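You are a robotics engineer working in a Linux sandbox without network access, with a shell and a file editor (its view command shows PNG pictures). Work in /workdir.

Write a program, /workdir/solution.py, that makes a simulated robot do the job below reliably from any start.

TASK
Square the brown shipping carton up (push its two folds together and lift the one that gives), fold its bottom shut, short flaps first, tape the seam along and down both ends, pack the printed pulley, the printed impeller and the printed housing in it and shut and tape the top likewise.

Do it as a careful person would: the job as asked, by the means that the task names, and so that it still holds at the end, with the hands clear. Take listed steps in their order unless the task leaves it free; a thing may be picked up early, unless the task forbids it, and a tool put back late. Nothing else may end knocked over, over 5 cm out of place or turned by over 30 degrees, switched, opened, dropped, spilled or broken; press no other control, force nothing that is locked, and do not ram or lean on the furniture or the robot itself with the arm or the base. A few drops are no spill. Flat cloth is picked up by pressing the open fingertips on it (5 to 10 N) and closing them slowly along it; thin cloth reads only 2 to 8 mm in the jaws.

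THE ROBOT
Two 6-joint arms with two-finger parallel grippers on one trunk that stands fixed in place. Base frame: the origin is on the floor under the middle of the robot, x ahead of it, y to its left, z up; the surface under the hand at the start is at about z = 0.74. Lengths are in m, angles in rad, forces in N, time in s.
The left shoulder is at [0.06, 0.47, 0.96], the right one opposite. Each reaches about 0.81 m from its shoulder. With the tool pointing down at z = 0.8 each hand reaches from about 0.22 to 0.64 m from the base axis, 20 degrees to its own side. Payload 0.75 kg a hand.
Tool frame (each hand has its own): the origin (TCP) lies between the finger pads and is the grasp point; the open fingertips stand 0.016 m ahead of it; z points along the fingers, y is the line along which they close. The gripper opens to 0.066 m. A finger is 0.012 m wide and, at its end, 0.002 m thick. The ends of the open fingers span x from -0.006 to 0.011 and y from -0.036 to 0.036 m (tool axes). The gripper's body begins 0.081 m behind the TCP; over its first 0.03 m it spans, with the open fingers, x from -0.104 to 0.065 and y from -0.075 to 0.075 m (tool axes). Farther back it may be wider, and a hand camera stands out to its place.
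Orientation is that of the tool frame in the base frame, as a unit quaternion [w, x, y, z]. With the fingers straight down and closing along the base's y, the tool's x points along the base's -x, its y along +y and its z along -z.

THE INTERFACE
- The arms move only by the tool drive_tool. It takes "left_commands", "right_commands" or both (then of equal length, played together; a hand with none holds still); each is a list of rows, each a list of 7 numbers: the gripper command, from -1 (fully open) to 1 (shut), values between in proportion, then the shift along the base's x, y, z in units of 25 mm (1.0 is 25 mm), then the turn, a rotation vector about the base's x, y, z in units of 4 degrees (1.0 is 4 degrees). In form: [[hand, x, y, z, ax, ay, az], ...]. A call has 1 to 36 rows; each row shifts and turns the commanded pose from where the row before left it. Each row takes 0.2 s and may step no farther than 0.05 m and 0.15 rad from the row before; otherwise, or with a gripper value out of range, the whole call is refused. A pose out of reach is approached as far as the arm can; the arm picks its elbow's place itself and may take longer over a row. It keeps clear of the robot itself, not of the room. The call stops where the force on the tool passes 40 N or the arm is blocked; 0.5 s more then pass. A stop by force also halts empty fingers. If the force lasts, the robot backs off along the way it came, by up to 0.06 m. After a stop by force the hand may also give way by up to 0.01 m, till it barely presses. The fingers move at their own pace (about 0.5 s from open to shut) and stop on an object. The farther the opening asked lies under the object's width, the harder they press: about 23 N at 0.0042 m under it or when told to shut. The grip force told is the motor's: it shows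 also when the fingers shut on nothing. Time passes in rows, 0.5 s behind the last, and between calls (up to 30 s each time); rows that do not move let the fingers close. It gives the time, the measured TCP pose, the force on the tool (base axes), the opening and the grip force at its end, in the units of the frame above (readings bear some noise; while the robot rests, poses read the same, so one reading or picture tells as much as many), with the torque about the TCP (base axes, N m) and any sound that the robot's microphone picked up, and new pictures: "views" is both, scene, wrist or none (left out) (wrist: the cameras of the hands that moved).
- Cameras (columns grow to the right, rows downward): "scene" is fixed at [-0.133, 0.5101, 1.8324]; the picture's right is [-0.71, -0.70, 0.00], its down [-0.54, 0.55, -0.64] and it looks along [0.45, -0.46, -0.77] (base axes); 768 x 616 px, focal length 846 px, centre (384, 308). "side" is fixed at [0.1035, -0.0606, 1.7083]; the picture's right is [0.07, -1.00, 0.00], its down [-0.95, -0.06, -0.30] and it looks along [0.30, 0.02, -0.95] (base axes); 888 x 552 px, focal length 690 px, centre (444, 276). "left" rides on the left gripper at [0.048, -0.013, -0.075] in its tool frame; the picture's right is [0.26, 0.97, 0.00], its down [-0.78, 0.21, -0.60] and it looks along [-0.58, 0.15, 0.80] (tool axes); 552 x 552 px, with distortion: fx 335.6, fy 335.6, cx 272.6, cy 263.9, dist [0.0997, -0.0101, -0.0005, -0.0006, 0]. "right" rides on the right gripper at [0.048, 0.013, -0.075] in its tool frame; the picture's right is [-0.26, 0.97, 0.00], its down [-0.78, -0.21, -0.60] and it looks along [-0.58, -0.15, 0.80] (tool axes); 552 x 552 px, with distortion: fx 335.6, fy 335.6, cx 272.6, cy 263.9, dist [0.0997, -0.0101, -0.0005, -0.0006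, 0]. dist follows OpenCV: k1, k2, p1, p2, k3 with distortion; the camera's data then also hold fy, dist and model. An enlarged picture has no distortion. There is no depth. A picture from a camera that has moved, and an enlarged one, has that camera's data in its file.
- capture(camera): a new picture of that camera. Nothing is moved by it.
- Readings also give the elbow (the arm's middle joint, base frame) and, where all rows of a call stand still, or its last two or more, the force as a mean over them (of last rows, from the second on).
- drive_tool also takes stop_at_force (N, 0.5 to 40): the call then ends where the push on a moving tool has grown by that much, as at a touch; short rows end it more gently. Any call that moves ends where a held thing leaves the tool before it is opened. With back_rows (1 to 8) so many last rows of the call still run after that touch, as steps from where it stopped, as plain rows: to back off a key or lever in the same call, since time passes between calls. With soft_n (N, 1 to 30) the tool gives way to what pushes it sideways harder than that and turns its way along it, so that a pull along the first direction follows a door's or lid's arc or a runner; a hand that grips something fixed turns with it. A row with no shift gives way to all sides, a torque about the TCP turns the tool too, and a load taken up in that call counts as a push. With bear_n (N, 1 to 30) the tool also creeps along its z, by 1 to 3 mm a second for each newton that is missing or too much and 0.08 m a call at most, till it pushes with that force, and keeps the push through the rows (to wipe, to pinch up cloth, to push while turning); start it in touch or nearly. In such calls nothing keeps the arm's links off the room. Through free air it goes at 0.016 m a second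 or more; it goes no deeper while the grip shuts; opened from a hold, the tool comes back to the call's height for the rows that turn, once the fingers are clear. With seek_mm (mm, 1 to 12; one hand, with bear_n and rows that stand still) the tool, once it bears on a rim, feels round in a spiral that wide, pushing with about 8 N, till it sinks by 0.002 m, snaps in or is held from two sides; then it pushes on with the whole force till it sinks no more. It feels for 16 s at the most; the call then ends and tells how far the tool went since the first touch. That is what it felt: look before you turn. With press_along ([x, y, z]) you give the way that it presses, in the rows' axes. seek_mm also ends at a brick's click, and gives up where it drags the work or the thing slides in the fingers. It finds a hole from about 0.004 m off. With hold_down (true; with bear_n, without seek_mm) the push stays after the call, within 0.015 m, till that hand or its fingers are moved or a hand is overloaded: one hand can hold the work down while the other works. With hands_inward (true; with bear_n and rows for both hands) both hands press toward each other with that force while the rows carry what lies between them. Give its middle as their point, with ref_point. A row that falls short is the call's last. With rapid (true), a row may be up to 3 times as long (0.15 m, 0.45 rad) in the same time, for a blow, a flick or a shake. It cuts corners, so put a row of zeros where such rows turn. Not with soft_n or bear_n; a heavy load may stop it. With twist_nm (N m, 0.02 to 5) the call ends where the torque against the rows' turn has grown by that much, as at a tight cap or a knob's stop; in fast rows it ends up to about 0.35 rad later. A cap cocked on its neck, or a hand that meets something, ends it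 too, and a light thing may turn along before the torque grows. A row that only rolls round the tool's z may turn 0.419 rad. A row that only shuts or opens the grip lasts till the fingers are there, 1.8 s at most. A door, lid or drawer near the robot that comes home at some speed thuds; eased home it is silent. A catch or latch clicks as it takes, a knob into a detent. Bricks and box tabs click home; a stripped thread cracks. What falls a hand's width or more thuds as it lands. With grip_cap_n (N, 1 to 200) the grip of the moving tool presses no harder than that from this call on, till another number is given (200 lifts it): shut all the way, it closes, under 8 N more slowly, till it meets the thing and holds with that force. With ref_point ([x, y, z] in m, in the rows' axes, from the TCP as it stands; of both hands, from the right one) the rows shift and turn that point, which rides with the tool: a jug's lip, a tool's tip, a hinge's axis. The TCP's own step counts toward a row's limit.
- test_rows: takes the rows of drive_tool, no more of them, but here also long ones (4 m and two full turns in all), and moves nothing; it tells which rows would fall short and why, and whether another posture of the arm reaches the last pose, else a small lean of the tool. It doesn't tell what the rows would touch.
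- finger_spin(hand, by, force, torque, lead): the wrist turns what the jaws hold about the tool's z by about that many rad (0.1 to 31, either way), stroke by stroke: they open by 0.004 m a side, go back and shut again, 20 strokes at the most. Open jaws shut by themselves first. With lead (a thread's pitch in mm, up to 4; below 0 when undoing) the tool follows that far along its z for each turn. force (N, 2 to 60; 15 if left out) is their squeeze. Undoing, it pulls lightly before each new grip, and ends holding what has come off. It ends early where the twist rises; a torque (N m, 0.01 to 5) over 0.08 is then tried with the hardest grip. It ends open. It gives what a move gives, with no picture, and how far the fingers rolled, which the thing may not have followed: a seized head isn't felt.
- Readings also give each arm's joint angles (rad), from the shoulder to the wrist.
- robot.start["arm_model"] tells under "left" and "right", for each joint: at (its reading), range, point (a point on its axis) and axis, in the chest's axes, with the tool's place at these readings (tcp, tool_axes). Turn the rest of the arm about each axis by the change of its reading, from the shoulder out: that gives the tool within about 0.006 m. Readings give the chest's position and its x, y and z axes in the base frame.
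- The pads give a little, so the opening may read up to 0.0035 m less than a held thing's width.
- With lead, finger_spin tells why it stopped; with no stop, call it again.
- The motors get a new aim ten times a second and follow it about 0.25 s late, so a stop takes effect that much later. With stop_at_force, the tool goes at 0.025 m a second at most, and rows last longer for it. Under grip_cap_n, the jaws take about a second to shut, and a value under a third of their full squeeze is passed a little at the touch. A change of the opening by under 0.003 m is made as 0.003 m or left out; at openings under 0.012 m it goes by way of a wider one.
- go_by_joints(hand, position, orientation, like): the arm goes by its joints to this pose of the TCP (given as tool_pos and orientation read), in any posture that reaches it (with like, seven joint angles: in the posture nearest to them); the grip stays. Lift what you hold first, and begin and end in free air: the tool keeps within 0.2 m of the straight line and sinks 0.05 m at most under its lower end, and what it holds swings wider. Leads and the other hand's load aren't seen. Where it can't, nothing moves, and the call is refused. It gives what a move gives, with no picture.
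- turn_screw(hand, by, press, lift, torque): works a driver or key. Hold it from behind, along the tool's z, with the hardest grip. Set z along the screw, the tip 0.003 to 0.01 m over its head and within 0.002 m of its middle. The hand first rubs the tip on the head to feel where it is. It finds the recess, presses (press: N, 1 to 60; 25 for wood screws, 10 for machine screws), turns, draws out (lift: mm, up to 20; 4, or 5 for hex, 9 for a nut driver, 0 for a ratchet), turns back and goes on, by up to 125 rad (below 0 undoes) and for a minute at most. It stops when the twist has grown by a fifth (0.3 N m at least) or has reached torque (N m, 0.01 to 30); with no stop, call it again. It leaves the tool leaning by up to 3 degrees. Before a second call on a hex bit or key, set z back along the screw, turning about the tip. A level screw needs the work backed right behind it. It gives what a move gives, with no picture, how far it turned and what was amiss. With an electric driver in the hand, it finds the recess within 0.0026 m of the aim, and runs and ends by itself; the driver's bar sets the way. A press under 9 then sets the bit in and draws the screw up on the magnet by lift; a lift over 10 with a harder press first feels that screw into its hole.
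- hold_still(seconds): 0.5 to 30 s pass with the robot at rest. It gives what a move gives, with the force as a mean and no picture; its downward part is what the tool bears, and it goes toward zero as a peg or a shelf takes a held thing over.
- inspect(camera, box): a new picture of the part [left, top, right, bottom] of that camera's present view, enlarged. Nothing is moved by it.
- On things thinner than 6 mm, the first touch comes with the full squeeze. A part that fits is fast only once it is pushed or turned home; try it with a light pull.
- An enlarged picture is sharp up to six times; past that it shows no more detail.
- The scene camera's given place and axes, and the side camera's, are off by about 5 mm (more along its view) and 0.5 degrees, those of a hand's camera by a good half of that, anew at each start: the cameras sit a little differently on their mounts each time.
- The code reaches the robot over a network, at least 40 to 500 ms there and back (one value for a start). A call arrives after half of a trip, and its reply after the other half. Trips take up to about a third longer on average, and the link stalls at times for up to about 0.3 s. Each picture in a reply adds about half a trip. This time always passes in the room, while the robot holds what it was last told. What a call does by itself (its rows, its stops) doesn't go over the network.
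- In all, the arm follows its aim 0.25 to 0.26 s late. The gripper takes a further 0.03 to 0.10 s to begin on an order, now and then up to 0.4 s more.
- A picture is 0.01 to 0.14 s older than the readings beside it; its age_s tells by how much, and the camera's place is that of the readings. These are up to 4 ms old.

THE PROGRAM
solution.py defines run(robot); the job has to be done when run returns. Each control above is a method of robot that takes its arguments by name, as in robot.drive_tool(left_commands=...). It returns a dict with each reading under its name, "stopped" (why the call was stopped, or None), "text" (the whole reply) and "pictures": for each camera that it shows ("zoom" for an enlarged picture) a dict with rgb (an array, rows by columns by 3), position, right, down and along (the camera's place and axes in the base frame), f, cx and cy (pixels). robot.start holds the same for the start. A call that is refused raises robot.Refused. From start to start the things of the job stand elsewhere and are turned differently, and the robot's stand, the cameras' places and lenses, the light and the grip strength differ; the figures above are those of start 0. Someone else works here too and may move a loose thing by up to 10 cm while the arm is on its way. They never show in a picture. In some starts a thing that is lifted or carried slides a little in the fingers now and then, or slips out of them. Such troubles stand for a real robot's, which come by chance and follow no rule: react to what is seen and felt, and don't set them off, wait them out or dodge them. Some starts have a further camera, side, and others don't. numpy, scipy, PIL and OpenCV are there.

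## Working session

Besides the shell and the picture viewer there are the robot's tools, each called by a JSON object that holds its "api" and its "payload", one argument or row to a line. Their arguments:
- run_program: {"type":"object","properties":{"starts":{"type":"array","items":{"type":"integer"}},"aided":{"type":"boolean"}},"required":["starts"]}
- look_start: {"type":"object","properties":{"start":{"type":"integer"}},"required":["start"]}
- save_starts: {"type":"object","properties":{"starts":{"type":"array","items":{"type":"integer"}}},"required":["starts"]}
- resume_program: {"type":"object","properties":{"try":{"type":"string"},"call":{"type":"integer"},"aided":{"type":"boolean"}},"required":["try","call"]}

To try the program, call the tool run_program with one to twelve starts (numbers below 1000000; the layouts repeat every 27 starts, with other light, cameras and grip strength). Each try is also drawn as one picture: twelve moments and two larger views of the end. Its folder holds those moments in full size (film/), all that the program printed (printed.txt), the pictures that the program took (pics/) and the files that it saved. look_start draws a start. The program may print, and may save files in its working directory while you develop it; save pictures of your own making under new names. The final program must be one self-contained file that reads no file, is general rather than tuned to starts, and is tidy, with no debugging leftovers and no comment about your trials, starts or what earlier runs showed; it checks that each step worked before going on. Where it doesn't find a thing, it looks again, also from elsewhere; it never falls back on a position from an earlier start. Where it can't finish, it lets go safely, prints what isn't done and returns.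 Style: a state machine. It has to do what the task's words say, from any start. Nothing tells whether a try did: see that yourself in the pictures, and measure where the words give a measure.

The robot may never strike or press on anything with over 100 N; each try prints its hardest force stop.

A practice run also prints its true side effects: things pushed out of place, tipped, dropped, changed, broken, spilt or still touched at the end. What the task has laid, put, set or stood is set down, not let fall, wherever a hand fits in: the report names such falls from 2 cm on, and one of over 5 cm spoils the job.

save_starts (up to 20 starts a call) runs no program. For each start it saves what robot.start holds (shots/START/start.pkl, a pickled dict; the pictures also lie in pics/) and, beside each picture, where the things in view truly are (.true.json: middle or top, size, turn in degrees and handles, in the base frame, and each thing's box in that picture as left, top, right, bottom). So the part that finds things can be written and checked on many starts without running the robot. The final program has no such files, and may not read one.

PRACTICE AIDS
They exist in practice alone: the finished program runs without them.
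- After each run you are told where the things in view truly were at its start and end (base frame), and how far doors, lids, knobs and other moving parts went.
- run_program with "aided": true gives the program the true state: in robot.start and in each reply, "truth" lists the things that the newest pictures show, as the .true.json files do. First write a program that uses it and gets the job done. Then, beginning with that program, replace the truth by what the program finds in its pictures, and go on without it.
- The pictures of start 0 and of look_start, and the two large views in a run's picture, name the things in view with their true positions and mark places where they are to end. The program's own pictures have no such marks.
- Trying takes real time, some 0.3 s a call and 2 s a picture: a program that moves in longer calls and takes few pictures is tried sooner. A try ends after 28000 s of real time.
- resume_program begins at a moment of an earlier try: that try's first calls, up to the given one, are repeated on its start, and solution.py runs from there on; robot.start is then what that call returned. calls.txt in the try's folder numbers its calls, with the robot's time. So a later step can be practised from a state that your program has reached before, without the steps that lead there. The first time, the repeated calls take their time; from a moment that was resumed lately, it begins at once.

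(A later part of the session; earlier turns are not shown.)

```bash
cd /workdir; sed -n 316,616p src/70_job.py
```

```text
        cost = np.linalg.norm(WORKTOP.xy - wish, axis=-1) + 10 * np.maximum(0.062 - room, 0)
        cost[(x < self.edge + 0.045) | (y < (self.shelf if hand == "left" else -0.02))] = math.inf
        for k in np.argsort(cost, axis=None)[:600:3]:
            parts = [placed(x.flat[k], y.flat[k], rad(angle)) for angle in range(0, 360, 15)]
            if name == "housing":
                parts = [part for part in parts if abs(part.R[1, 0]) > 0.9]
            parts = [part for part in parts if grips("left", part, False, [70]) and
                     ease(hand, [part @ self.hold + EZ * 0.08, part @ self.hold]) > 0.05]
            if parts:
                break
        else:
            raise Trouble("there is no room for the %s" % name)
        put = roomiest(hand, [part @ self.hold for part in parts], heights)
        arms.swing({hand: put + EZ * 0.08})
        arms.move({hand: put + EZ * 0.02})
        arms.move({hand: put + EZ * 0.001}, step=0.008)
        self.release(hand)
        self.parts[name] = put @ self.hold.inverse(), name != "housing"
        arms.move({hand: put + EZ * 0.09}, step=0.03)
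        self.parts[name] = find_part(self.pictures([hand]), name, self.gun, around(put.p, 0.08)) or self.parts[name]

    def clear(self):
        """Takes the parts out of the way of the carton and the hands."""
        for hand in list(self.held):
            self.put_aside(hand)
        for name in self.in_the_way():
            def choices(hand):
                tries = (grips(hand, *self.parts[name], (90, 80, 70, 60, 50), skew) for skew in (0, 15, 30))
                return next(filter(None, tries), [])

            hand = "left" if choices("left") else "right"
            if self.pick(hand, name, lambda: choices(hand)) is None:
                break
            self.put_aside(hand)
            if hand == "right":
                break

    def is_inside(self, name):
        """Looks down into the carton for a part."""
        self.arms.grip["left"] = OPEN
        for azimuth in (-90, -45):
            self.arms.swing({"left": peering("left", level(self.carton.pose.p) + EZ * FLOOR, azimuth, 74, 0.36)})
            if find_part(self.pictures(["left"], False), name, None, around(self.carton.pose.p, 0.07), FLOOR):
                return True
        return False

    def pack(self):
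        """Lowers one part into the carton, the hand leaning so that its body passes between the flaps."""
        arms, name = self.arms, self.to_pack()[0]
        if self.pick("left", name, lambda: self.packing_grips(name)) is None:
            return
        along, across = SLOTS[name]
        _, left = self.carton.hinge(self.carton.facing(LONG_WALLS)["left"])
        middle = Pose(level(self.carton.pose.p) + left * across + EZ * (FLOOR + GRIP_HEIGHT + 0.003),
                      leaning(left * np.sign(across), 70))
        slot = middle + np.cross(left, EZ) * along
        arms.shift({"left": EZ * 0.13})
        arms.swing({"left": middle + EZ * 0.21})
        self.confirm_carton()
        arms.move({"left": middle + EZ * 0.11}, step=0.03)
        arms.settle(["left"])
        arms.follow({"left": [middle + EZ * 0.055, slot + EZ * 0.04, slot]}, step=0.012)
        if arms.miss("left")[2] > 0.01:
            raise Trouble("the %s does not go down into the carton" % name)
        self.release("left", arms.gap("left") + 0.01)
        arms.follow({"left": [slot + EZ * 0.04, middle + EZ * 0.055, middle + EZ * 0.21]}, step=0.025)
        if not self.is_inside(name):
            raise Trouble("the %s is not seen in the carton" % name)
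        self.packed.add(name)

    # ---- erecting the carton

    def flat_place(self):
        """Where the flat carton's middle has to lie for the right hand to find room beside the tape gun."""
        gun = max(solid[:, 1].max() for solid in solids_of(GUN, self.gun))
        return vec(self.middle, max(-0.1, gun + 0.14 + (LONG + WIDE) / 2), 0)

    def lies_amiss(self):
        return norm(level(self.carton.pose.p) - self.flat_place()) > 0.025 or abs(wrap(self.carton.yaw - math.pi / 2)) > 0.14

    def lay(self):
        """Slides the flat carton under the fingertips until its folds face the hands."""
        arms, carton = self.arms, self.carton
        centre = level(carton.pose.p) + EZ * (TABLE + 0.018)
        angle, shift = np.clip(wrap(math.pi / 2 - carton.yaw), -0.8, 0.8), self.flat_place() - level(centre)

        def easiest(hand, offset, angle, shift):
            point = centre + heading(carton.yaw) * offset
            tools = [tip_at(point, leaning(heading(rad(azimuth)), dip))
                     for azimuth in -SIDE[hand] * np.arange(0, 121, 15) for dip in (80, 67, 54)]
            paths = [[tool.about(centre, EZ * angle * t) + shift * t for t in np.linspace(0, 1, 9)] for tool in tools]
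            return max(paths, key=lambda path: min(ease(hand, [path[0] + EZ * 0.06] + path), 0.2) - 0.02 * SIDE[hand] * path[0].R[1, 2])

        def plans():
            yield {hand: easiest(hand, 0.11 * SIDE[hand], angle, shift) for hand in HANDS}
            room = self.ground.depth - 0.02 - carton.panels()[..., 0].max()
            for share, hand in itertools.product((1, 0.6, 0.3), HANDS):
                yield {hand: easiest(hand, 0, 0, np.minimum(shift, (room, 1, 1)) * share)}

        paths = next((plan for plan in plans() if min(map(ease, plan, plan.values())) > 0.1), None)
        if paths is None:
            raise Trouble("the flat carton is out of reach")
        arms.swing({hand: paths[hand][0] + EZ * 0.06 if hand in paths else PARK for hand in HANDS})
        self.confirm_carton()
        arms.move({hand: path[0] + EZ * 0.015 for hand, path in paths.items()})
        arms.move({hand: path[0] for hand, path in paths.items()}, step=0.006)
        felt = arms.bear_down({hand: 6 + 4 / len(paths) for hand in paths})
        self.expected, *_ = (carton.moved(path[-1] @ path[0].inverse()) for path in paths.values())
        arms.follow({hand: [pose + felt[hand] for pose in path] for hand, path in paths.items()}, step=0.015, twist=0.06)
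        arms.press({hand: np.zeros(3) for hand in paths})
        arms.shift({hand: EZ * 0.07 for hand in paths}, step=0.025)

    def square_up(self):
        """Pushes the two folds together, lifts the right one, and folds the walls past square so that they stay."""
        arms, carton = self.arms, self.carton
        way = heading(carton.yaw)
        foot = level(carton.panels()[3 * WALLS.index(carton.rest)].mean(0)) - way * LONG / 2 + EZ * TABLE
        squeeze = 16 + 2 * min(self.visits["square_up", 0] - 1, 3)

        def folds(angle, gap=0.0):
            lean, lift = rad(min(angle, 82)), rad(max(angle - 82, 0))
            return (foot + way * (LONG * math.cos(lift) + CARD + gap) + EZ * (0.0013 + LONG * math.sin(lift)),
                    foot - way * ((WIDE + 0.003) * math.cos(lean) + gap) + EZ * (0.0018 + (WIDE + 0.003) * math.sin(lean)))

        def tools(angle, gap=0.0, rise=0.0):
            left, right = folds(angle, gap)
            thin = axes(slanted(-way, np.interp(angle, [82, 100], [47, 20])), x=-EX)
            broad = leaning(way, np.interp(angle, [15, 85, 135], [55, 40, 25]))
            return {"left": tip_at(left + felt["left"] + EZ * rise, thin),
                    "right": tip_at(right + felt["right"] + EZ * rise, broad, (-0.006, 0, 0))}

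        def fold(first, last, force, step=4):
            across = unit(np.subtract(*folds(last))) * force
            arms.follow({hand: [tools(angle)[hand] for angle in stations(first, last, step)[1:]] for hand in HANDS},
                        push={"left": -across if last > 82 else -way * min(force, 9) - EZ * 12, "right": across})

        start, felt = 2 if carton.square < 10 else carton.square, {hand: np.zeros(3) for hand in HANDS}
        arms.swing(tools(start, 0.012, 0.08))
        self.confirm_carton()
        arms.set_grip({"left": SHUT})
        arms.move(tools(start, 0.012, 0.012), step=0.025)
        arms.settle(HANDS)
        arms.move(tools(start, 0.012), step=0.004)
        grounded = HANDS if start == 2 else ["left"]
        felt.update(arms.bear_down({hand: 10 for hand in grounded}))
        arms.move(tools(start, 0.012, 0.0015), push=NO_PUSH)
        arms.move(tools(start, -0.003, 0.0015), step=0.004)
        arms.move({**tools(start, -0.003), "right": tools(start)["right"]},
                  push={"left": -EZ * 14, "right": -EZ * 6 * (start == 2)})
        if start == 2:
            arms.press({"left": -way * 9 - EZ * 14, "right": way * squeeze - EZ * 8})
            if arms.miss("left")[2] > 0.003:
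                raise Trouble("the left fingertips ride up on the fold")
            fold(2, 14, squeeze, 2)
        fold(max(start, 14), max(start, 35), 9)
        if abs((arms.miss("right") - arms.miss("left")) @ way) > 0.02:
            raise Trouble("the right fold did not come up")
        self.expected = carton.but(place=foot + way * LONG / 2, square=85)
        for first, last, force in ((max(start, 35), 80, 6), (80, 96, 7), (96, 112, 7), (112, 135, 8), (135, 110, 4), (110, 84, 1)):
            fold(first, last, force)
        arms.press(NO_PUSH)
        arms.move(tools(82, 0.03, 0.03), step=0.015)
        arms.shift({hand: EZ * 0.1 + way * 0.03 * SIDE[hand] for hand in HANDS})

    def roll(self):
        """Takes the carton between both hands and rolls it until the end to be shut is up, and sets it in place."""
        arms, carton = self.arms, self.carton
        up = carton.pose.R[:, 2] * self.end
        normals = {wall: carton.pose.R @ carton.wall(wall)[2] for wall in WALLS}
        wall = max(WALLS, key=lambda wall: normals[wall][1])
        left, half = unit(level(normals[wall])), (WIDE if wall in LONG_WALLS else LONG) / 2 + CARD
        if left[1] < 0.75:
            raise Trouble("no wall of the carton faces the hands")
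        over = up[2] < -0.5
        angle = -math.pi if over else math.copysign(math.pi / 2, -up[0]) * (carton.rest != self.end)
        start = placed(*carton.pose.p[:2], bearing(left) - math.pi / 2, carton.pose.p[2] + (-0.015 if over else 0.005))
        high = placed(self.middle, 0, 0, TABLE + 0.185)
        rolled = [Pose(high.p, turn(EY * t)) for t in stations(0, angle, 0.5)]
        motion = rolled[-1] @ start.inverse()
        motion += self.stance(carton.moved(motion))[1] - level(high.p)
        turned = carton.moved(motion)
        end = motion @ start + (turned.pose.p - motion @ carton.pose.p) - EZ * 0.002

        def tools(frame, gap=0.0, dip=10):
            dip *= abs(frame.R[2, 2])
            return {hand: tip_at(frame @ (EY * SIDE[hand] * (half + gap)),
                                 axes(slanted(-SIDE[hand] * frame.R[:, 1], dip), x=frame.R[:, 2] * (1 if over else -1)))
                    for hand in HANDS}

        arms.swing(tools(start + EZ * 0.13, 0.05))
        arms.move(tools(start, 0.025))
        self.confirm_carton()
        arms.move(tools(start), step=0.008)
        arms.press({hand: -left * 9 * SIDE[hand] for hand in HANDS})
        self.expected = turned
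        arms.move(tools(start + EZ * 0.05, dip=4), step=0.02)
        arms.move(tools(high, dip=0), step=0.02, push={hand: -EY * 9 * SIDE[hand] for hand in HANDS})
        arms.follow({hand: [tools(frame, dip=0)[hand] for frame in rolled] for hand in HANDS}, twist=0.1)
        arms.move(tools(end + EZ * 0.025), step=0.02)
        arms.move(tools(end), step=0.008)
        arms.press(NO_PUSH)
        arms.move(tools(end, 0.03), step=0.015)
        arms.move(tools(end + EZ * 0.14, 0.06, 20))

    def stance(self, carton):
        """The walls that have to face the hands for the next step, and the carton's place for it."""
        if self.end == TOP and len(self.packed) < len(PARTS):
            return LONG_WALLS, vec(self.middle, 0.07, 0)
        if min(carton.upper(SHORT_WALLS)) < 78:
            return SHORT_WALLS, vec(self.middle, 0, 0)
        return LONG_WALLS, vec(0.39 if self.end == TOP else np.clip(self.edge + 0.08, 0.365, 0.38), -0.045, 0)

    def misfit(self):
        """The turn and the shift that would bring the carton into that stance."""
        walls, place = self.stance(self.carton)
        angle = wrap((math.pi / 2 if walls == SHORT_WALLS else 0) - self.carton.yaw, math.pi)
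        return angle, place - level(self.carton.pose.p)

    def stands_amiss(self):
        angle, shift = self.misfit()
        return abs(angle) > 0.14 or abs(shift[0]) > 0.018 or abs(shift[1]) > (0.035 if self.stance(self.carton)[1][1] >= 0 else 0.02)

    def turn(self):
        """Takes the carton by an open flap and slides it round."""
        arms, carton = self.arms, self.carton
        least, shift = self.misfit()
        heights, options = self.heights("carton"), []
        walls = [wall for wall in WALLS if abs(carton.flaps[wall, carton.rest]) < 70]
        angles = [least, least - math.copysign(math.pi, least)] if abs(least) > 1.2 else [least]
        for wall, angle, hand, tilt, flip in itertools.product(walls, angles, HANDS, (0, -0.5, 0.5), (1, -1)):
            root, out = carton.hinge(wall)
            flap = carton.flaps[wall, carton.rest]
            along, normal = flap_axes(out, flap)
            grip = Pose(root + along * 0.06, axes(turn(normal * tilt) @ -along, y=normal * flip))
            upright = np.cross(out, EZ) * rad(max(-15 - flap, 0))  # a spread flap is raised on the way
            path = [grip.about(root, upright * min(4 * t, 1)).about(carton.pose.p, EZ * angle * t) + shift * t
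                    for t in np.linspace(0, 1, 13)]
            path = [path[0] - path[0].R[:, 2] * 0.06, *path, path[-1] - path[-1].R[:, 2] * 0.06]
            if (margin := ease(hand, path)) > 0.02:
                room = min(clearance(heights, pose @ HAND_BODY) for pose in path[1::4])
                options.append((min(margin, 0.3) + 10 * min(room, 0.04) - abs(flap) / 300 - 0.1 * abs(tilt), hand, angle, path))
        if not options:
            raise Trouble("no flap is within reach")
        _, hand, angle, path = max(options, key=lambda option: option[0])
        self.alone(hand, above(hand, path[0], 0.04))
        self.confirm_carton()
        arms.grip[hand] = opening(0.04)
        arms.move({hand: path[0]})
        arms.move({hand: path[1]}, step=0.02)
        arms.set_grip({hand: SHUT})
        self.expected = carton.but(place=carton.pose.p + shift, yaw=carton.yaw + angle)
        arms.follow({hand: path[1:-1]}, step=0.02, twist=0.09)
        arms.set_grip({hand: OPEN})
        arms.move({hand: path[-1]}, step=0.025)

    # ---- the flaps

    def flaps(self, walls):
        """For each hand the flap on its side: the middle of its crease, its wall's outward normal and its angle."""
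        return {hand: (*self.carton.hinge(wall), self.carton.flaps[wall, self.carton.rest])
                for hand, wall in self.carton.facing(walls).items()}

    def reach(self, steps, gap, rise, grips):
        """Brings the fingers in from a gap away; steps(gap) gives a pose and a push for each hand."""
        def tools(gap):
            return {hand: pose for hand, (pose, _) in steps(gap).items()}

        arms, hover = self.arms, {hand: pose + EZ * rise for hand, pose in tools(gap).items()}
        arms.swing({hand: above(hand, pose, 0.11 - rise) for hand, pose in hover.items()})
        self.confirm_carton()
        arms.move(hover)
        arms.grip.update(grips)
        arms.move(tools(0.013))
        arms.settle(HANDS)
        arms.move(tools(0), step=0.006)

    def bend(self, steps, first, last):
        """Leads the hands through flap angles; steps(angle) gives a pose and a push for each hand."""
        rows = [steps(angle) for angle in stations(first, last, 5)]
        self.arms.follow({hand: [row[hand][0] for row in rows] for hand in HANDS},
                         pushes={hand: [row[hand][1] for row in rows] for hand in HANDS})
        if max(norm(self.arms.miss(hand)) for hand in HANDS) > 0.025:
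            raise Trouble("a flap does not follow the fingers")

    def fold_short(self):
        """Folds both short flaps far into the carton with one finger each, so that they spring back to level."""
        def touch(hand, angle, gap, torque):
            root, out, _ = flaps[hand]
            lever, (along, normal) = np.interp(angle, [50, 90, 150], [0.062, 0.05, 0.046]), flap_axes(out, angle)
            R = axes(slanted(-out, np.interp(angle, [0, 60, 120, 155], [55, 69, 69, 80])), x=-np.cross(out, EZ) * SIDE[hand])
            pose = tip_at(root + along * lever + normal * (CARD / 2 + gap), R, (0, -0.034 * np.sign(R[:, 1] @ out), 0))
            return pose, -normal * torque / lever * np.interp(angle, [0, 50], [0.5, 1])

        def folding(angle, gap=0.0):
            return {hand: touch(hand, max(angle, flaps[hand][2]), gap, 0.33) for hand in HANDS}

        flaps = self.flaps(SHORT_WALLS)
        first = min(angle for *_, angle in flaps.values())
        self.reach(lambda gap: folding(first, gap), 0.05, 0.04, {hand: OPEN for hand in HANDS})
        self.expected = self.carton.but(flaps={(wall, self.carton.rest): 90 for wall in SHORT_WALLS})
        self.bend(folding, first, 100)
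```

```bash
cd /workdir; cat src/20_arms.py; tail -30 runs/066_start121/log.txt | cut -c1-260; cat dev/lg.py dev/s.sh
```

```text
# -------------------------------------------------------------------- arms

OPEN, SHUT = -1.0, 1.0
ROW_SHIFT, ROW_TURN, ROWS = 0.045, 0.14, 36
DRAG = np.radians([0.2, 0.65, 0.6, 0.2, 0.25, 0.3])  # how far friction keeps each joint behind its command
STIFFNESS = vec(70, 280, 260, 22, 65, 13)  # of the joints, N m a rad
ARCHES = [vec(out, up, 0, 0, 0, 0) for out, up in  # of the waist and the shoulder
          ((0, 0), (0, 0.12), (0.12, 0), (0.1, 0.12), (0, 0.25), (0.25, 0), (0.2, 0.25), (0, 0.4), (0.3, 0.4))]
SAG = 9.0  # the arm hangs under its command as if this force pulled at the wrist


def opening(width):
    """The gripper command for this gap between the fingers."""
    return 1 - 2 * min(width / 0.066, 1)


def torques(hand, q, push, contact, weight, centre):
    """The joint torques that hold up the arm and a weight and make the contact point push with this force."""
    def work(q):
        tool, _, wrist = links(hand, q)
        return (tool @ contact) @ push + (tool @ centre)[2] * weight + tool.p[2] + SAG * wrist[2]

    here = work(q)
    return vec(*((work(q + step) - here) / 1e-5 for step in np.eye(6) * 1e-5))


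class Arms:
    """Moves the hands to true poses: the joints' zero errors, their give and their friction are made up for."""

    def __init__(self, robot, crowding):
        self.robot, self.reading, self.crowding = robot, robot.start, crowding
        self.zero = {hand: np.zeros(6) for hand in HANDS}
        self.grip = {hand: OPEN if self.gap(hand) > 0.06 else SHUT for hand in HANDS}
        self.sent, self.aim, self.lead, self.trim, self.push = {}, {}, {}, {}, {}
        self.contact = {hand: EZ * TIP for hand in HANDS}
        self.load = {hand: (0.0, np.zeros(3)) for hand in HANDS}
        for hand in HANDS:
            self.restart(hand)

    def restart(self, hand):
        """The robot's command has fallen back to about where the hand is."""
        self.sent[hand], self.aim[hand] = self.told_pose(hand), self.joints(hand)
        self.lead[hand], self.trim[hand], self.push[hand] = np.zeros(6), np.zeros(6), np.zeros(3)

    def give(self, hand):
        return torques(hand, self.aim[hand], self.push[hand], self.contact[hand], *self.load[hand]) / STIFFNESS

    def command(self, hand):
        """The pose to ask for, so that the joints get to their aim and the hand pushes as it should."""
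        return forward(hand, self.aim[hand] - self.zero[hand] + self.lead[hand] + self.trim[hand] + self.give(hand))

    def advance(self, hand, q, push):
        """Takes a new aim and push. Friction works against the way in which either changes."""
        step, give = q - self.aim[hand], self.give(hand)
        self.aim[hand], self.push[hand] = q, push
        self.lead[hand] = np.clip(self.lead[hand] + 4 * step + self.give(hand) - give, -DRAG, DRAG)
        self.trim[hand] = self.trim[hand] * math.exp(-norm(step) / 0.7)

    def anchor(self, hand, q):
        """Goes to these joint angles by an absolute command, so that later steps count from a known pose."""
        self.restart(hand)
        self.aim[hand] = q
        pose = self.command(hand)
        x, y, z, w = Rotation.from_matrix(pose.R).as_quat().tolist()
        self.reading = self.robot.go_by_joints(hand=hand, position=pose.p.tolist(), orientation=[w, x, y, z],
                                               like=np.insert(q - self.zero[hand], 2, 0).tolist())
        self.sent[hand] = pose
        self.check([hand])

    def check(self, hands):
        fault = self.reading["stopped"] or next((key for key in self.reading if "out of reach" in key), None)
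        if fault:
            for hand in hands:
                self.restart(hand)
            raise Trouble(fault)

    def heard(self, sound):
        return sound in str(self.reading.get("heard"))

    def set_zero(self, hand, zero):
        self.aim[hand] = self.aim[hand] + zero - self.zero[hand]
        self.zero[hand] = zero

    def told_pose(self, hand):
        w, x, y, z = self.reading[hand + "_orientation"]
        return Pose(self.reading[hand + "_tool_pos"], Rotation.from_quat([x, y, z, w]).as_matrix())

    def told_joints(self, hand):
        return np.delete(np.array(self.reading[hand + "_joint angles"], float), 2)

    def joints(self, hand):
        return self.told_joints(hand) + self.zero[hand]

    def pose(self, hand):
        return forward(hand, self.joints(hand))

    def goal(self, hand):
        return forward(hand, self.aim[hand])

    def miss(self, hand):
        """How far the hand stands from its goal."""
        return self.pose(hand).p - self.goal(hand).p

    def gap(self, hand):
        return self.reading[hand + "_finger_gap"]

    @staticmethod
    def solve(hand, pose):
        q = inverse(hand, pose)
        if q is None:
            raise Trouble("the %s hand cannot reach %s" % (hand, np.round(pose.p, 3)))
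        return q

    def play(self, tracks, push=None, rest=0, **options):
        """Plays lists of joint angles, one a row, while the pushes change to those given."""
        moving = max(len(track) for track in tracks.values())
        ramps = {hand: (push or {}).get(hand, self.push[hand]) for hand in tracks}
        ramps = {hand: ramp if np.ndim(ramp) == 2 else np.linspace(self.push[hand], ramp, moving + 1)[1:]
                 for hand, ramp in ramps.items()}
        for first in range(0, moving + rest, ROWS):
            commands = {}
            for hand, track in tracks.items():
                rows = commands[hand + "_commands"] = []
                for i in range(first, min(moving + rest, first + ROWS)):
                    self.advance(hand, track[min(i, len(track) - 1)], ramps[hand][min(i, moving - 1)])
                    was, now = self.sent[hand], self.command(hand)
                    shift, angle = was.apart(now)
                    self.sent[hand] = now = was.toward(now, 1 / max(1, shift / 0.0495, angle / 0.149))
                    rows.append([self.grip[hand], *((now.p - was.p) / 0.025).tolist(),
                                 *(turn_of(now.R @ was.R.T) / rad(4)).tolist()])
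            self.reading = self.robot.drive_tool(**commands, **options)
            self.check(tracks)

    def follow(self, paths, step=ROW_SHIFT, twist=ROW_TURN, pushes=None, **options):
        """The hands pass through their lists of poses together, on straight lines, with a push for each pose."""
        last = {hand: self.goal(hand) for hand in paths}
        tracks, ramps = {hand: [] for hand in paths}, {hand: [self.push[hand]] for hand in pushes or ()}
        for i in range(max(len(path) for path in paths.values())):
            goals = {hand: path[min(i, len(path) - 1)] for hand, path in paths.items()}
            spans = [last[hand].apart(goals[hand]) for hand in paths]
            count = max(1, *(math.ceil(max(shift / step, angle / twist)) for shift, angle in spans))
            for count in (count, 2 * count, 3 * count):  # near a straight wrist the joints need more time
                legs = {hand: [self.solve(hand, last[hand].toward(goals[hand], k / count)) for k in range(count + 1)]
                        for hand in paths}
                if np.abs(np.diff(list(legs.values()), axis=1)).max() < 0.3:
                    break
            for hand in paths:
                tracks[hand] += legs[hand][1:]
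            for hand, ramp in ramps.items():
                ramp += list(np.linspace(ramp[-1], pushes[hand][i], count + 1)[1:])
            last = goals
        if pushes:
            options["push"] = {hand: ramp[1:] for hand, ramp in ramps.items()}
        self.play(tracks, **options)

    def move(self, goals, **options):
        self.follow({hand: [goal] for hand, goal in goals.items()}, **options)

    def shift(self, shifts, **options):
        self.move({hand: self.goal(hand) + shift for hand, shift in shifts.items()}, **options)

    def route(self, hand, goal, beside):
        """A way by the joints while the other hand takes the way beside it; it arches where it would pass near things."""
        start, end = self.aim[hand], self.solve(hand, goal) if isinstance(goal, Pose) else goal
        crowding, ts, options = self.crowding(hand), np.linspace(0, 1, len(beside))[:, None], []
        for arch in ARCHES:
            way = np.clip(start + ts * (end - start) - np.sin(ts * math.pi) * arch, *JOINT_RANGE.T)
            cost = sum(crowding(forward(hand, q), forward(OTHER[hand], other)) for q, other in zip(way[1:-1], beside[1:-1]))
            options.append((cost + 0.01 * norm(arch), way))
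            if cost < 0.001 or norm(end - start) < 0.05:
                break
        return min(options, key=lambda option: option[0])[1]

    def swing(self, goals, **options):
        """The hands go to poses, or to joint angles, by their joints."""
        ways, effort = {hand: np.tile(self.aim[hand], (21, 1)) for hand in HANDS}, np.full(20, 1e-6)
        for hand in list(goals) * len(goals):
            ways[hand] = self.route(hand, goals[hand], ways[OTHER[hand]])
        for hand in goals:
            poses = [forward(hand, q) for q in ways[hand]]
            spans = np.array([a.apart(b) for a, b in zip(poses, poses[1:])]) / (ROW_SHIFT, ROW_TURN)
            effort = np.column_stack([effort, spans, np.abs(np.diff(ways[hand], axis=0)) / 0.2]).max(1)
        spent = np.cumsum([0, *effort])
        marks = np.linspace(0, spent[-1], math.ceil(spent[-1]) + 1)[1:]
        self.play({hand: np.column_stack([np.interp(marks, spent, angles) for angles in ways[hand].T]) for hand in goals},
                  **options)

    def descend(self, goals, height, **options):
        """The hands swing to places above their goals and come straight down."""
        self.swing({hand: above(hand, goal, height) for hand, goal in goals.items()})
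        self.move(goals, **options)

    def rise(self, hands, height, **options):
        self.move({hand: above(hand, self.goal(hand), height) for hand in hands}, **options)

    def press(self, push, rows=4, **options):
        """The hands keep their aims and change how they push."""
        self.play({hand: [self.aim[hand]] * rows for hand in push}, push=push, **options)

    def bear_down(self, forces, rounds=6):
        """The hands go down until they bear on something with these forces. Gives how far above their aims that is."""
        before = {hand: self.goal(hand).p[2] for hand in forces}
        self.press({hand: self.push[hand] * (1, 1, 0) - EZ * force for hand, force in forces.items()})
        for _ in range(rounds):
            shifts = {hand: EZ * self.miss(hand)[2] for hand in forces if abs(self.miss(hand)[2]) > 0.001}
            if not shifts:
                break
            self.shift(shifts)
        return {hand: EZ * (self.pose(hand).p[2] - before[hand]) for hand in forces}

    def set_grip(self, grips, **options):
        self.grip.update(grips)
        self.play({hand: [self.aim[hand]] * 2 for hand in grips}, **options)

    def settle(self, hands, within=0.0015, tries=3):
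        """Corrects what is left of the joints' errors, in free air; what that takes against friction is not kept."""
        kept = {hand: self.trim[hand] + self.aim[hand] - self.joints(hand) for hand in hands}
        for _ in range(tries):
            off = [hand for hand in hands if norm(self.miss(hand)) > within]
            if not off:
                break
            for hand in off:
                error = self.aim[hand] - self.joints(hand)
                error[np.abs(error) < rad(0.1)] = 0
                self.trim[hand] = self.trim[hand] + error
                self.lead[hand] = np.where(error * self.lead[hand] < 0, 0.5 * DRAG * np.sign(error), self.lead[hand])
            self.play({hand: [self.aim[hand]] for hand in off})
        self.trim.update(kept)


  #493 l[394  26 833] m[-6 -9  1] P[ 0 -7  0] r[ 402 -119  868] m[-3  7 -1] P[ 0  7 -3] TOP(390,-51) y-179 sq88 f[-32, 88, 41, 88]  
  #495 l[395  26 833] m[-5 -8  1] P[ 0 -5  0] r[ 403 -107  855] m[-2  3 -4] P[ 0  5 -6] TOP(391,-50) y-179 sq88 f[-32, 88, 60, 89]  
  #497 l[400  31 832] m[ 0 -3  0] P[ 0 -2  0] r[ 406 -102  836] m[ 1 -3 -3] P[ 0  2 -7] TOP(393,-46) y-179 sq88 f[-32, 88, 78, 89]  
  #499 l[402  34 831] m[ 2  0 -2] P[0 0 0] r[ 408 -101  822] m[ 2 -6 -2] P[ 0  0 -8] TOP(394,-44) y-179 sq88 f[-32, 90, 90, 90]  
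  #501 l[403  34 830] m[ 2  0 -2] P[0 0 0] r[ 408 -101  822] m[ 3 -6 -2] P[  0   0 -10] TOP(394,-44) y-179 sq88 f[-32, 90, 90, 90]  
  #503 l[401  86 829] m[ 1  2 -3] P[0 0 0] r[ 408 -101  822] m[ 3 -6 -2] P[  0   0 -10] TOP(394,-44) y-179 sq88 f[-32, 90, 90, 90]  
  #505 l[366 102 882] m[ 1  1 -3] P[0 0 0] r[ 407 -101  821] m[ 2 -6 -3] P[  0   0 -10] TOP(394,-44) y-179 sq88 f[-32, 90, 90, 90]  
  #507 l[366  70 903] m[ 1  0 -1] P[0 0 0] r[ 407 -101  821] m[ 2 -6 -3] P[  0   0 -10] TOP(394,-44) y-179 sq88 f[-32, 90, 90, 90]  
  #509 l[367  59 910] m[2 0 0] P[0 0 0] r[ 407 -101  821] m[ 2 -6 -3] P[  0   0 -10] TOP(394,-44) y-179 sq88 f[-32, 90, 90, 90]  
  #511 l[366  33 918] m[ 1 -3  2] P[ 0 -3  1] r[ 408 -101  822] m[ 3 -5 -2] P[  0   2 -10] TOP(394,-44) y-179 sq88 f[-11, 90, 90, 90]  
  #513 l[360   0 917] m[-5 -7  4] P[ 0 -6 -1] r[ 408 -101  822] m[ 2 -5 -2] P[  0   4 -10] TOP(393,-44) y-179 sq88 f[16, 90, 90, 90]  
  #515 l[355 -23 903] m[-5 -5  2] P[ 0 -5 -4] r[ 408 -101  822] m[ 3 -5 -2] P[  0   4 -10] TOP(394,-44) y-179 sq88 f[37, 90, 90, 90]  
  #517 l[354 -41 882] m[-4 -5  1] P[ 0 -3 -6] r[ 408 -100  822] m[ 2 -5 -2] P[  0   2 -10] TOP(394,-44) y-179 sq88 f[61, 90, 90, 90]  
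  #519 l[352 -49 852] m[-6 -4 -3] P[ 0 -1 -7] r[ 408 -101  822] m[ 2 -5 -3] P[  0   0 -10] TOP(394,-44) y-179 sq88 f[88, 90, 90, 90]  
  #521 l[352 -49 848] m[-6 -4 -1] P[ 0  0 -7] r[ 408 -101  822] m[ 2 -5 -3] P[  0   0 -10] TOP(394,-44) y-179 sq88 f[90, 90, 90, 90]  
  #523 l[352 -48 848] m[-6 -3 -1] P[  0   0 -16] r[ 408 -100  822] m[ 2 -4 -2] P[0 0 0] TOP(394,-43) y-178 sq88 f[90, 90, 90, 90]  
  #525 l[352 -47 848] m[-6 -2 -2] P[  0   0 -16] r[ 405 -175  881] m[ 0  1 -3] P[0 0 0] TOP(394,-43) y-178 sq88 f[90, 90, 90, 90]  
  #527 l[352 -48 848] m[-6 -2 -2] P[  0   0 -16] r[ 384 -209 1056] m[-1  1 -2] P[0 0 0] TOP(394,-43) y-178 sq88 f[90, 90, 90, 90]  
  #529 l[352 -48 849] m[-6 -3 -1] P[  0   0 -16] r[ 346 -266 1098] m[ 1  1 -4] P[0 0 0] TOP(394,-43) y-178 sq88 f[90, 90, 90, 90]  
  #531 l[352 -47 848] m[-6 -2 -1] P[  0   0 -16] r[ 347 -301 1021] m[-1  1 -3] P[0 0 0] TOP(394,-42) y-178 sq88 f[90, 90, 90, 90]  
    fit #535 TOP(390,-46) y-178 sq88 f[90, 90, 88, 90] | true TOP(394,-42) y-178 sq88 f[90, 90, 90, 90] d6 
>take_gun #535 t=848
    gun #539 (array([ 449., -455.]), -10.4) | true ([0.454, -0.454, 0.769], -10.0, 0)
    hold #554 dip 39.3 [-61.  -18.5  29. ]
>tape_far_wall #555 t=884
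       tape_far_wall -37(126,-12,-41 l8)r . .r -14(125,-13,-15 l12) .r .
>tape_seam #566 t=896
tape_seam: the tape does not take on the seam
HALT
END #598 t=935 cpu=81 mem=226
"""lg.py run first last : the moves of a run"""
exec(open('/workdir/dev/lib.py').read())
L=pickle.load(open(rundir(sys.argv[1])+'/log.pkl','rb')); a,b=map(int,sys.argv[2:4]); hands=sys.argv[4:] or HANDS
for l in L:
    if a<=l['n']<=b:
        r=l['r']; out=[]
        for h in hands:
            P=forward(h,np.delete(r[h+'_joint angles'],2)+l['zero'][h]); G=forward(h,l['aim'][h]); t=P@(EZ*TIP)
            out.append('%s%s m%s g%.0f %s'%(h[0],(t*1e3).round().astype(int),((t-G@(EZ*TIP))*1e3).round().astype(int),r[h+'_finger_gap']*1e3,'P%s F%s'%(l['push'][h].round().astype(int),np.round(r[h+'_ft_force']).astype(int)) if norm(l['push'][h])>.1 or os.environ.get('F') else ''))
        print(' '.join(('%d %s %s %s %s'%(l['n'],l['state'][:2],' '.join(out),(r['stopped'] or '')[:30],r.get('heard') or '')).split()).replace('[ ','['))
#!/bin/bash
# s.sh run : one-line state sequence plus troubles and misseen things
for d in /workdir/runs/$1*; do echo "== $(basename $d)"; python3 - $d/log.txt <<'P'
import sys,re
out=[]
for l in open(sys.argv[1]):
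    l=re.sub(r'\s+',' ',l.replace('array','')).strip().replace(', ',',')
    if l.startswith('>'): a=l[1:].split(); out.append(a[0].replace('tape_','')+a[1])
    elif re.match(r'(find|fit|flat|follow|pulley|impeller|housing|gun|hold) #',l):
        if 'MISSEEN' in l and not re.search(r'err \[ ?-?\d+\. ?-?\d+\.\]',l) or re.search(r'err .*\d\d\.',l) and 'MISSEEN' in l or ' None ' in l.split('|')[0] and 'true None' not in l: out.append('\n  !'+l[:130]+'\n')
    elif l.startswith(('tape_','cut')) and ':' not in l: pass
    else: out.append('\n  *'+l[:110]+'\n')
print(' '.join(out).replace('\n \n','\n'))
P
done
```

```bash
cd /workdir; F=1 python dev/lg.py 066 554 598 right | cut -c1-150; ls runs/066_start121 runs/066_start121/film | head -60; grep -h "tape_\|cut" runs/064_*/log.txt | cut -c1-220
```

```text
555 ta r[493 -35 1012] m[1 -1 -3] g22 P[0 0 0] F[-12 -8 -6]
556 ta r[528 -32 1000] m[-1 0 -2] g22 P[0 0 0] F[-17 -10 -8]
557 ta r[522 -34 997] m[4 0 -7] g23 P[-4 0 0] F[23 10 -2] rip
559 ta r[519 -37 1006] m[6 -2 -8] g23 P[-4 0 0] F[24 11 -3]
560 ta r[514 -36 1017] m[5 -2 -7] g23 P[-4 0 0] F[24 10 -2] rip
561 ta r[510 -36 1025] m[5 -2 -7] g23 P[-4 0 0] F[23 11 -1]
563 ta r[499 -31 1038] m[-1 4 -1] g23 P[-4 0 0] F[17 9 2] rip
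564 ta r[496 -35 1039] m[-1 4 -4] g23 P[-4 0 0] F[20 10 1]
565 ta r[507 -38 1041] m[-1 2 -2] g22 P[0 0 0] F[-14 -9 -9]
566 ta r[480 -37 1053] m[2 1 -9] g22 P[0 0 0] F[14 9 -1]
567 ta r[463 -37 1064] m[2 0 -6] g22 P[0 0 0] F[0 1 -8]
568 ta r[465 -36 1045] m[0 0 -12] g22 P[0 0 -7] F[-1 0 2]
570 ta r[466 -31 1045] m[-1 1 -5] g22 P[-1 0 -7] F[-8 -8 -1]
571 ta r[460 -29 1046] m[-5 4 -2] g22 P[-1 0 -7] F[-9 -6 0] rip
572 ta r[456 -34 1046] m[-4 3 0] g22 P[-1 0 -7] F[-8 -5 0]
574 ta r[456 -34 1047] m[-4 4 0] g22 P[-1 0 -7] F[-8 -5 1]
575 ta r[456 -34 1046] m[-4 4 -1] g22 P[-1 0 -7] F[-6 -5 2]
576 ta r[456 -34 1047] m[-4 4 0] g22 P[-1 0 -7] F[-5 -3 2]
577 ta r[456 -34 1047] m[-4 4 0] g22 P[-1 0 -7] F[-5 -3 2]
578 ta r[456 -34 1046] m[-3 4 -1] g22 P[-1 0 -7] F[-4 -3 2]
579 ta r[456 -34 1046] m[-3 4 -1] g22 P[-1 0 -7] F[-4 -4 3]
580 ta r[438 -38 1047] m[-2 1 1] g22 P[-1 0 -7] F[9 6 6] rip
581 ta r[419 -39 1047] m[0 0 0] g22 P[-1 0 -7] F[10 5 6] rip
582 ta r[396 -37 1047] m[-1 0 0] g22 P[-1 0 -7] F[8 5 7]
584 ta r[376 -37 1047] m[-1 1 0] g22 P[-1 0 -7] F[9 6 6] rip
585 ta r[358 -37 1047] m[-1 0 0] g22 P[-1 0 -7] F[8 7 5]
586 ta r[336 -37 1047] m[-2 1 0] g22 P[-1 0 -7] F[8 6 5] rip
588 ta r[319 -39 1047] m[-1 1 -1] g22 P[-1 0 -7] F[7 6 5]
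589 ta r[300 -41 1046] m[-1 0 -1] g22 P[-1 0 -7] F[7 5 6] rip
590 ta r[300 -41 1048] m[0 0 1] g22 P[0 0 0] F[-4 -3 -8]
591 ta r[297 -59 1065] m[0 1 -4] g22 P[0 0 0] F[2 4 -8]
592 ta r[297 -59 1065] m[0 1 -5] g22 P[0 0 0] F[2 4 -9]
593 ta r[296 -59 1065] m[-1 1 -4] g22 P[0 0 0] F[-3 -2 -6]
594 ta r[296 -59 1066] m[-1 1 -4] g22 P[0 0 0] F[-2 -1 -6]
595 ta r[297 -59 1067] m[0 1 -3] g22 P[0 0 0] F[-2 0 -7]
596 ta r[297 -59 1067] m[0 1 -3] g22 P[0 0 0] F[-2 0 -5]
597 ta r[297 -59 1067] m[0 1 -3] g22 P[0 0 0] F[0 0 -5]
598 ta r[297 -59 1067] m[0 1 -3] g22 P[0 0 0] F[-1 0 -6]
runs/066_start121:
calls.txt
cfit_535.pkl
cfollow_483.pkl
ck_480_fold_long.pkl
ck_535_take_gun.pkl
ck_555_tape_far_wall.pkl
ck_566_tape_seam.pkl
ck_598_choose.pkl
film
film.png
gun_539.pkl
hold_554.pkl
log.pkl
log.txt
pics
printed.txt
solution.py

runs/066_start121/film:
00_798s.png
01_803s.png
02_803s.png
03_847s.png
04_849s.png
05_855s.png
06_855s.png
07_864s.png
08_881s.png
09_928s.png
10_928s.png
11_935s.png
>tape_far_wall #260 t=397
       tape_far_wall -44(123,-7,-55 l8)r . .r -21(123,-6,-30 l12) .r .
>tape_seam #271 t=409
       tape_seam 98(93,1,8 l16)r .r . 59(58,-2,10 l8) . .r 0(-3,-11,10 l8)r .r .r -59(-64,-7,10 l7)r .r .r
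>tape_near_wall #297 t=440
       tape_near_wall -20(-129,13,-25 l56)r . . 2(-127,-1,-12 l55)
       tape_near_wall -16(-127,-4,-27 l55)r . .r -39(-128,-4,-55 l55)
>cut #313 t=456
       cut 48(-127,-3,-54 l47) . .S
>tape_far_wall #551 t=853
       tape_far_wall -44(123,-8,-55 l9)r . .r -21(125,-9,-28 l13) .r .
>tape_seam #562 t=864
       tape_seam 98(96,-7,7 l16)r . .r 59(55,-6,8 l7) .r .r 0(-3,-8,8 l7) .r .r -59(-63,-10,8 l7)r .r .
>tape_near_wall #587 t=896
       tape_near_wall -20(-127,3,-30 l55)r . . 2(-126,-2,-7 l55)
       tape_near_wall -16(-127,-6,-31 l54)r . . -39(-128,-7,-54 l55)r
>cut #603 t=912
       cut 48(-128,-5,-55 l47) . .S
>tape_far_wall #238 t=410
       tape_far_wall -44(124,5,-60 l8) .r .r -21(122,2,-31 l10) .r .
>tape_seam #249 t=422
       tape_seam 98(97,8,8 l16)r . .r 59(58,6,9 l8)r .r .r 0(0,1,9 l8)r .r .r -59(-61,2,9 l7)r .r .r
>tape_near_wall #273 t=452
       tape_near_wall -20(-128,29,-29 l55) . .r 2(-123,19,-3 l56)
       tape_near_wall -16(-127,19,-29 l56)r . . -39(-129,14,-53 l55)r
>cut #289 t=469
       cut 48(-128,17,-55 l47) .S
>tape_far_wall #560 t=942
       tape_far_wall -44(123,-4,-50 l8)r .r . -21(124,-7,-25 l12)r . .
>tape_seam #571 t=953
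       tape_seam 98(95,0,7 l16) .r . 59(57,2,8 l7)r .r .r 0(1,0,8 l8)r .r . -59(-61,0,8 l7)r .r .r
>tape_near_wall #596 t=984
       tape_near_wall -20(-129,27,-20 l57)r . . 2(-111,18,5 l57)r
       tape_near_wall -16(-130,17,-22 l57)r .r . -39(-129,21,-47 l56)
>cut #612 t=1000
       cut 48(-129,20,-50 l48)r . .S
>tape_far_wall #248 t=374
       tape_far_wall -44(124,0,-55 l7) .r .r -21(124,-1,-30 l11) .r .
>tape_seam #259 t=384
       tape_seam 98(99,3,8 l16)r .r . 59(59,2,9 l7) .r .r 0(1,-1,10 l7)r .r . -59(-59,-3,9 l7)r .r .
>tape_near_wall #283 t=411
       tape_near_wall -20(-130,24,-26 l55)r . . 2(-124,17,-3 l56)r
       tape_near_wall -16(-129,13,-29 l55)r . . -39(-128,7,-54 l55)r
>cut #299 t=426
       cut 48(-129,9,-57 l47) .S
>tape_far_wall #577 t=856
       tape_far_wall -44(125,-4,-54 l7)rS
       tape_far_wall -36(125,-6,-45 l9) .r . -13(124,-4,-20 l12)r .
>tape_seam #589 t=867
       tape_seam 98(100,-4,7 l15)r . .r 59(59,1,9 l7)r .r . 0(0,-2,9 l7)r .r .r -59(-60,-2,9 l7) .r .
>tape_near_wall #613 t=894
       tape_near_wall -20(-128,20,-31 l55)r .r . 2(-112,15,4 l57)r
       tape_near_wall -16(-128,18,-32 l55)r . . -39(-128,16,-53 l55)r
>cut #629 t=910
       cut 48(-128,16,-56 l47) . .S
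>tape_far_wall #298 t=469
       tape_far_wall -44(124,9,-57 l8) . . -21(125,9,-29 l12) . .
       tape_far_wall -51(125,15,-65 l8) . . -28(123,16,-39 l10) . . -6(123,16,-17 l12) .
       tape_far_wall -51(123,-5,-66 l7) . .r -28(123,-5,-42 l10)r . . -6(123,0,-15 l13)r .
>tape_seam #335 t=507
       tape_seam 98(97,5,7 l16)r .r . 59(54,4,9 l7)r .r .r 0(-3,-1,9 l7)r .r .r -59(-63,-1,9 l6)r .r .r
>tape_near_wall #360 t=538
       tape_near_wall -20(-130,27,-30 l55) . .r 2(-128,20,-13 l55)
       tape_near_wall -16(-128,20,-33 l55)r . .r -39(-129,18,-55 l54)
>cut #376 t=555
       cut 48(-128,21,-59 l47) .S
```

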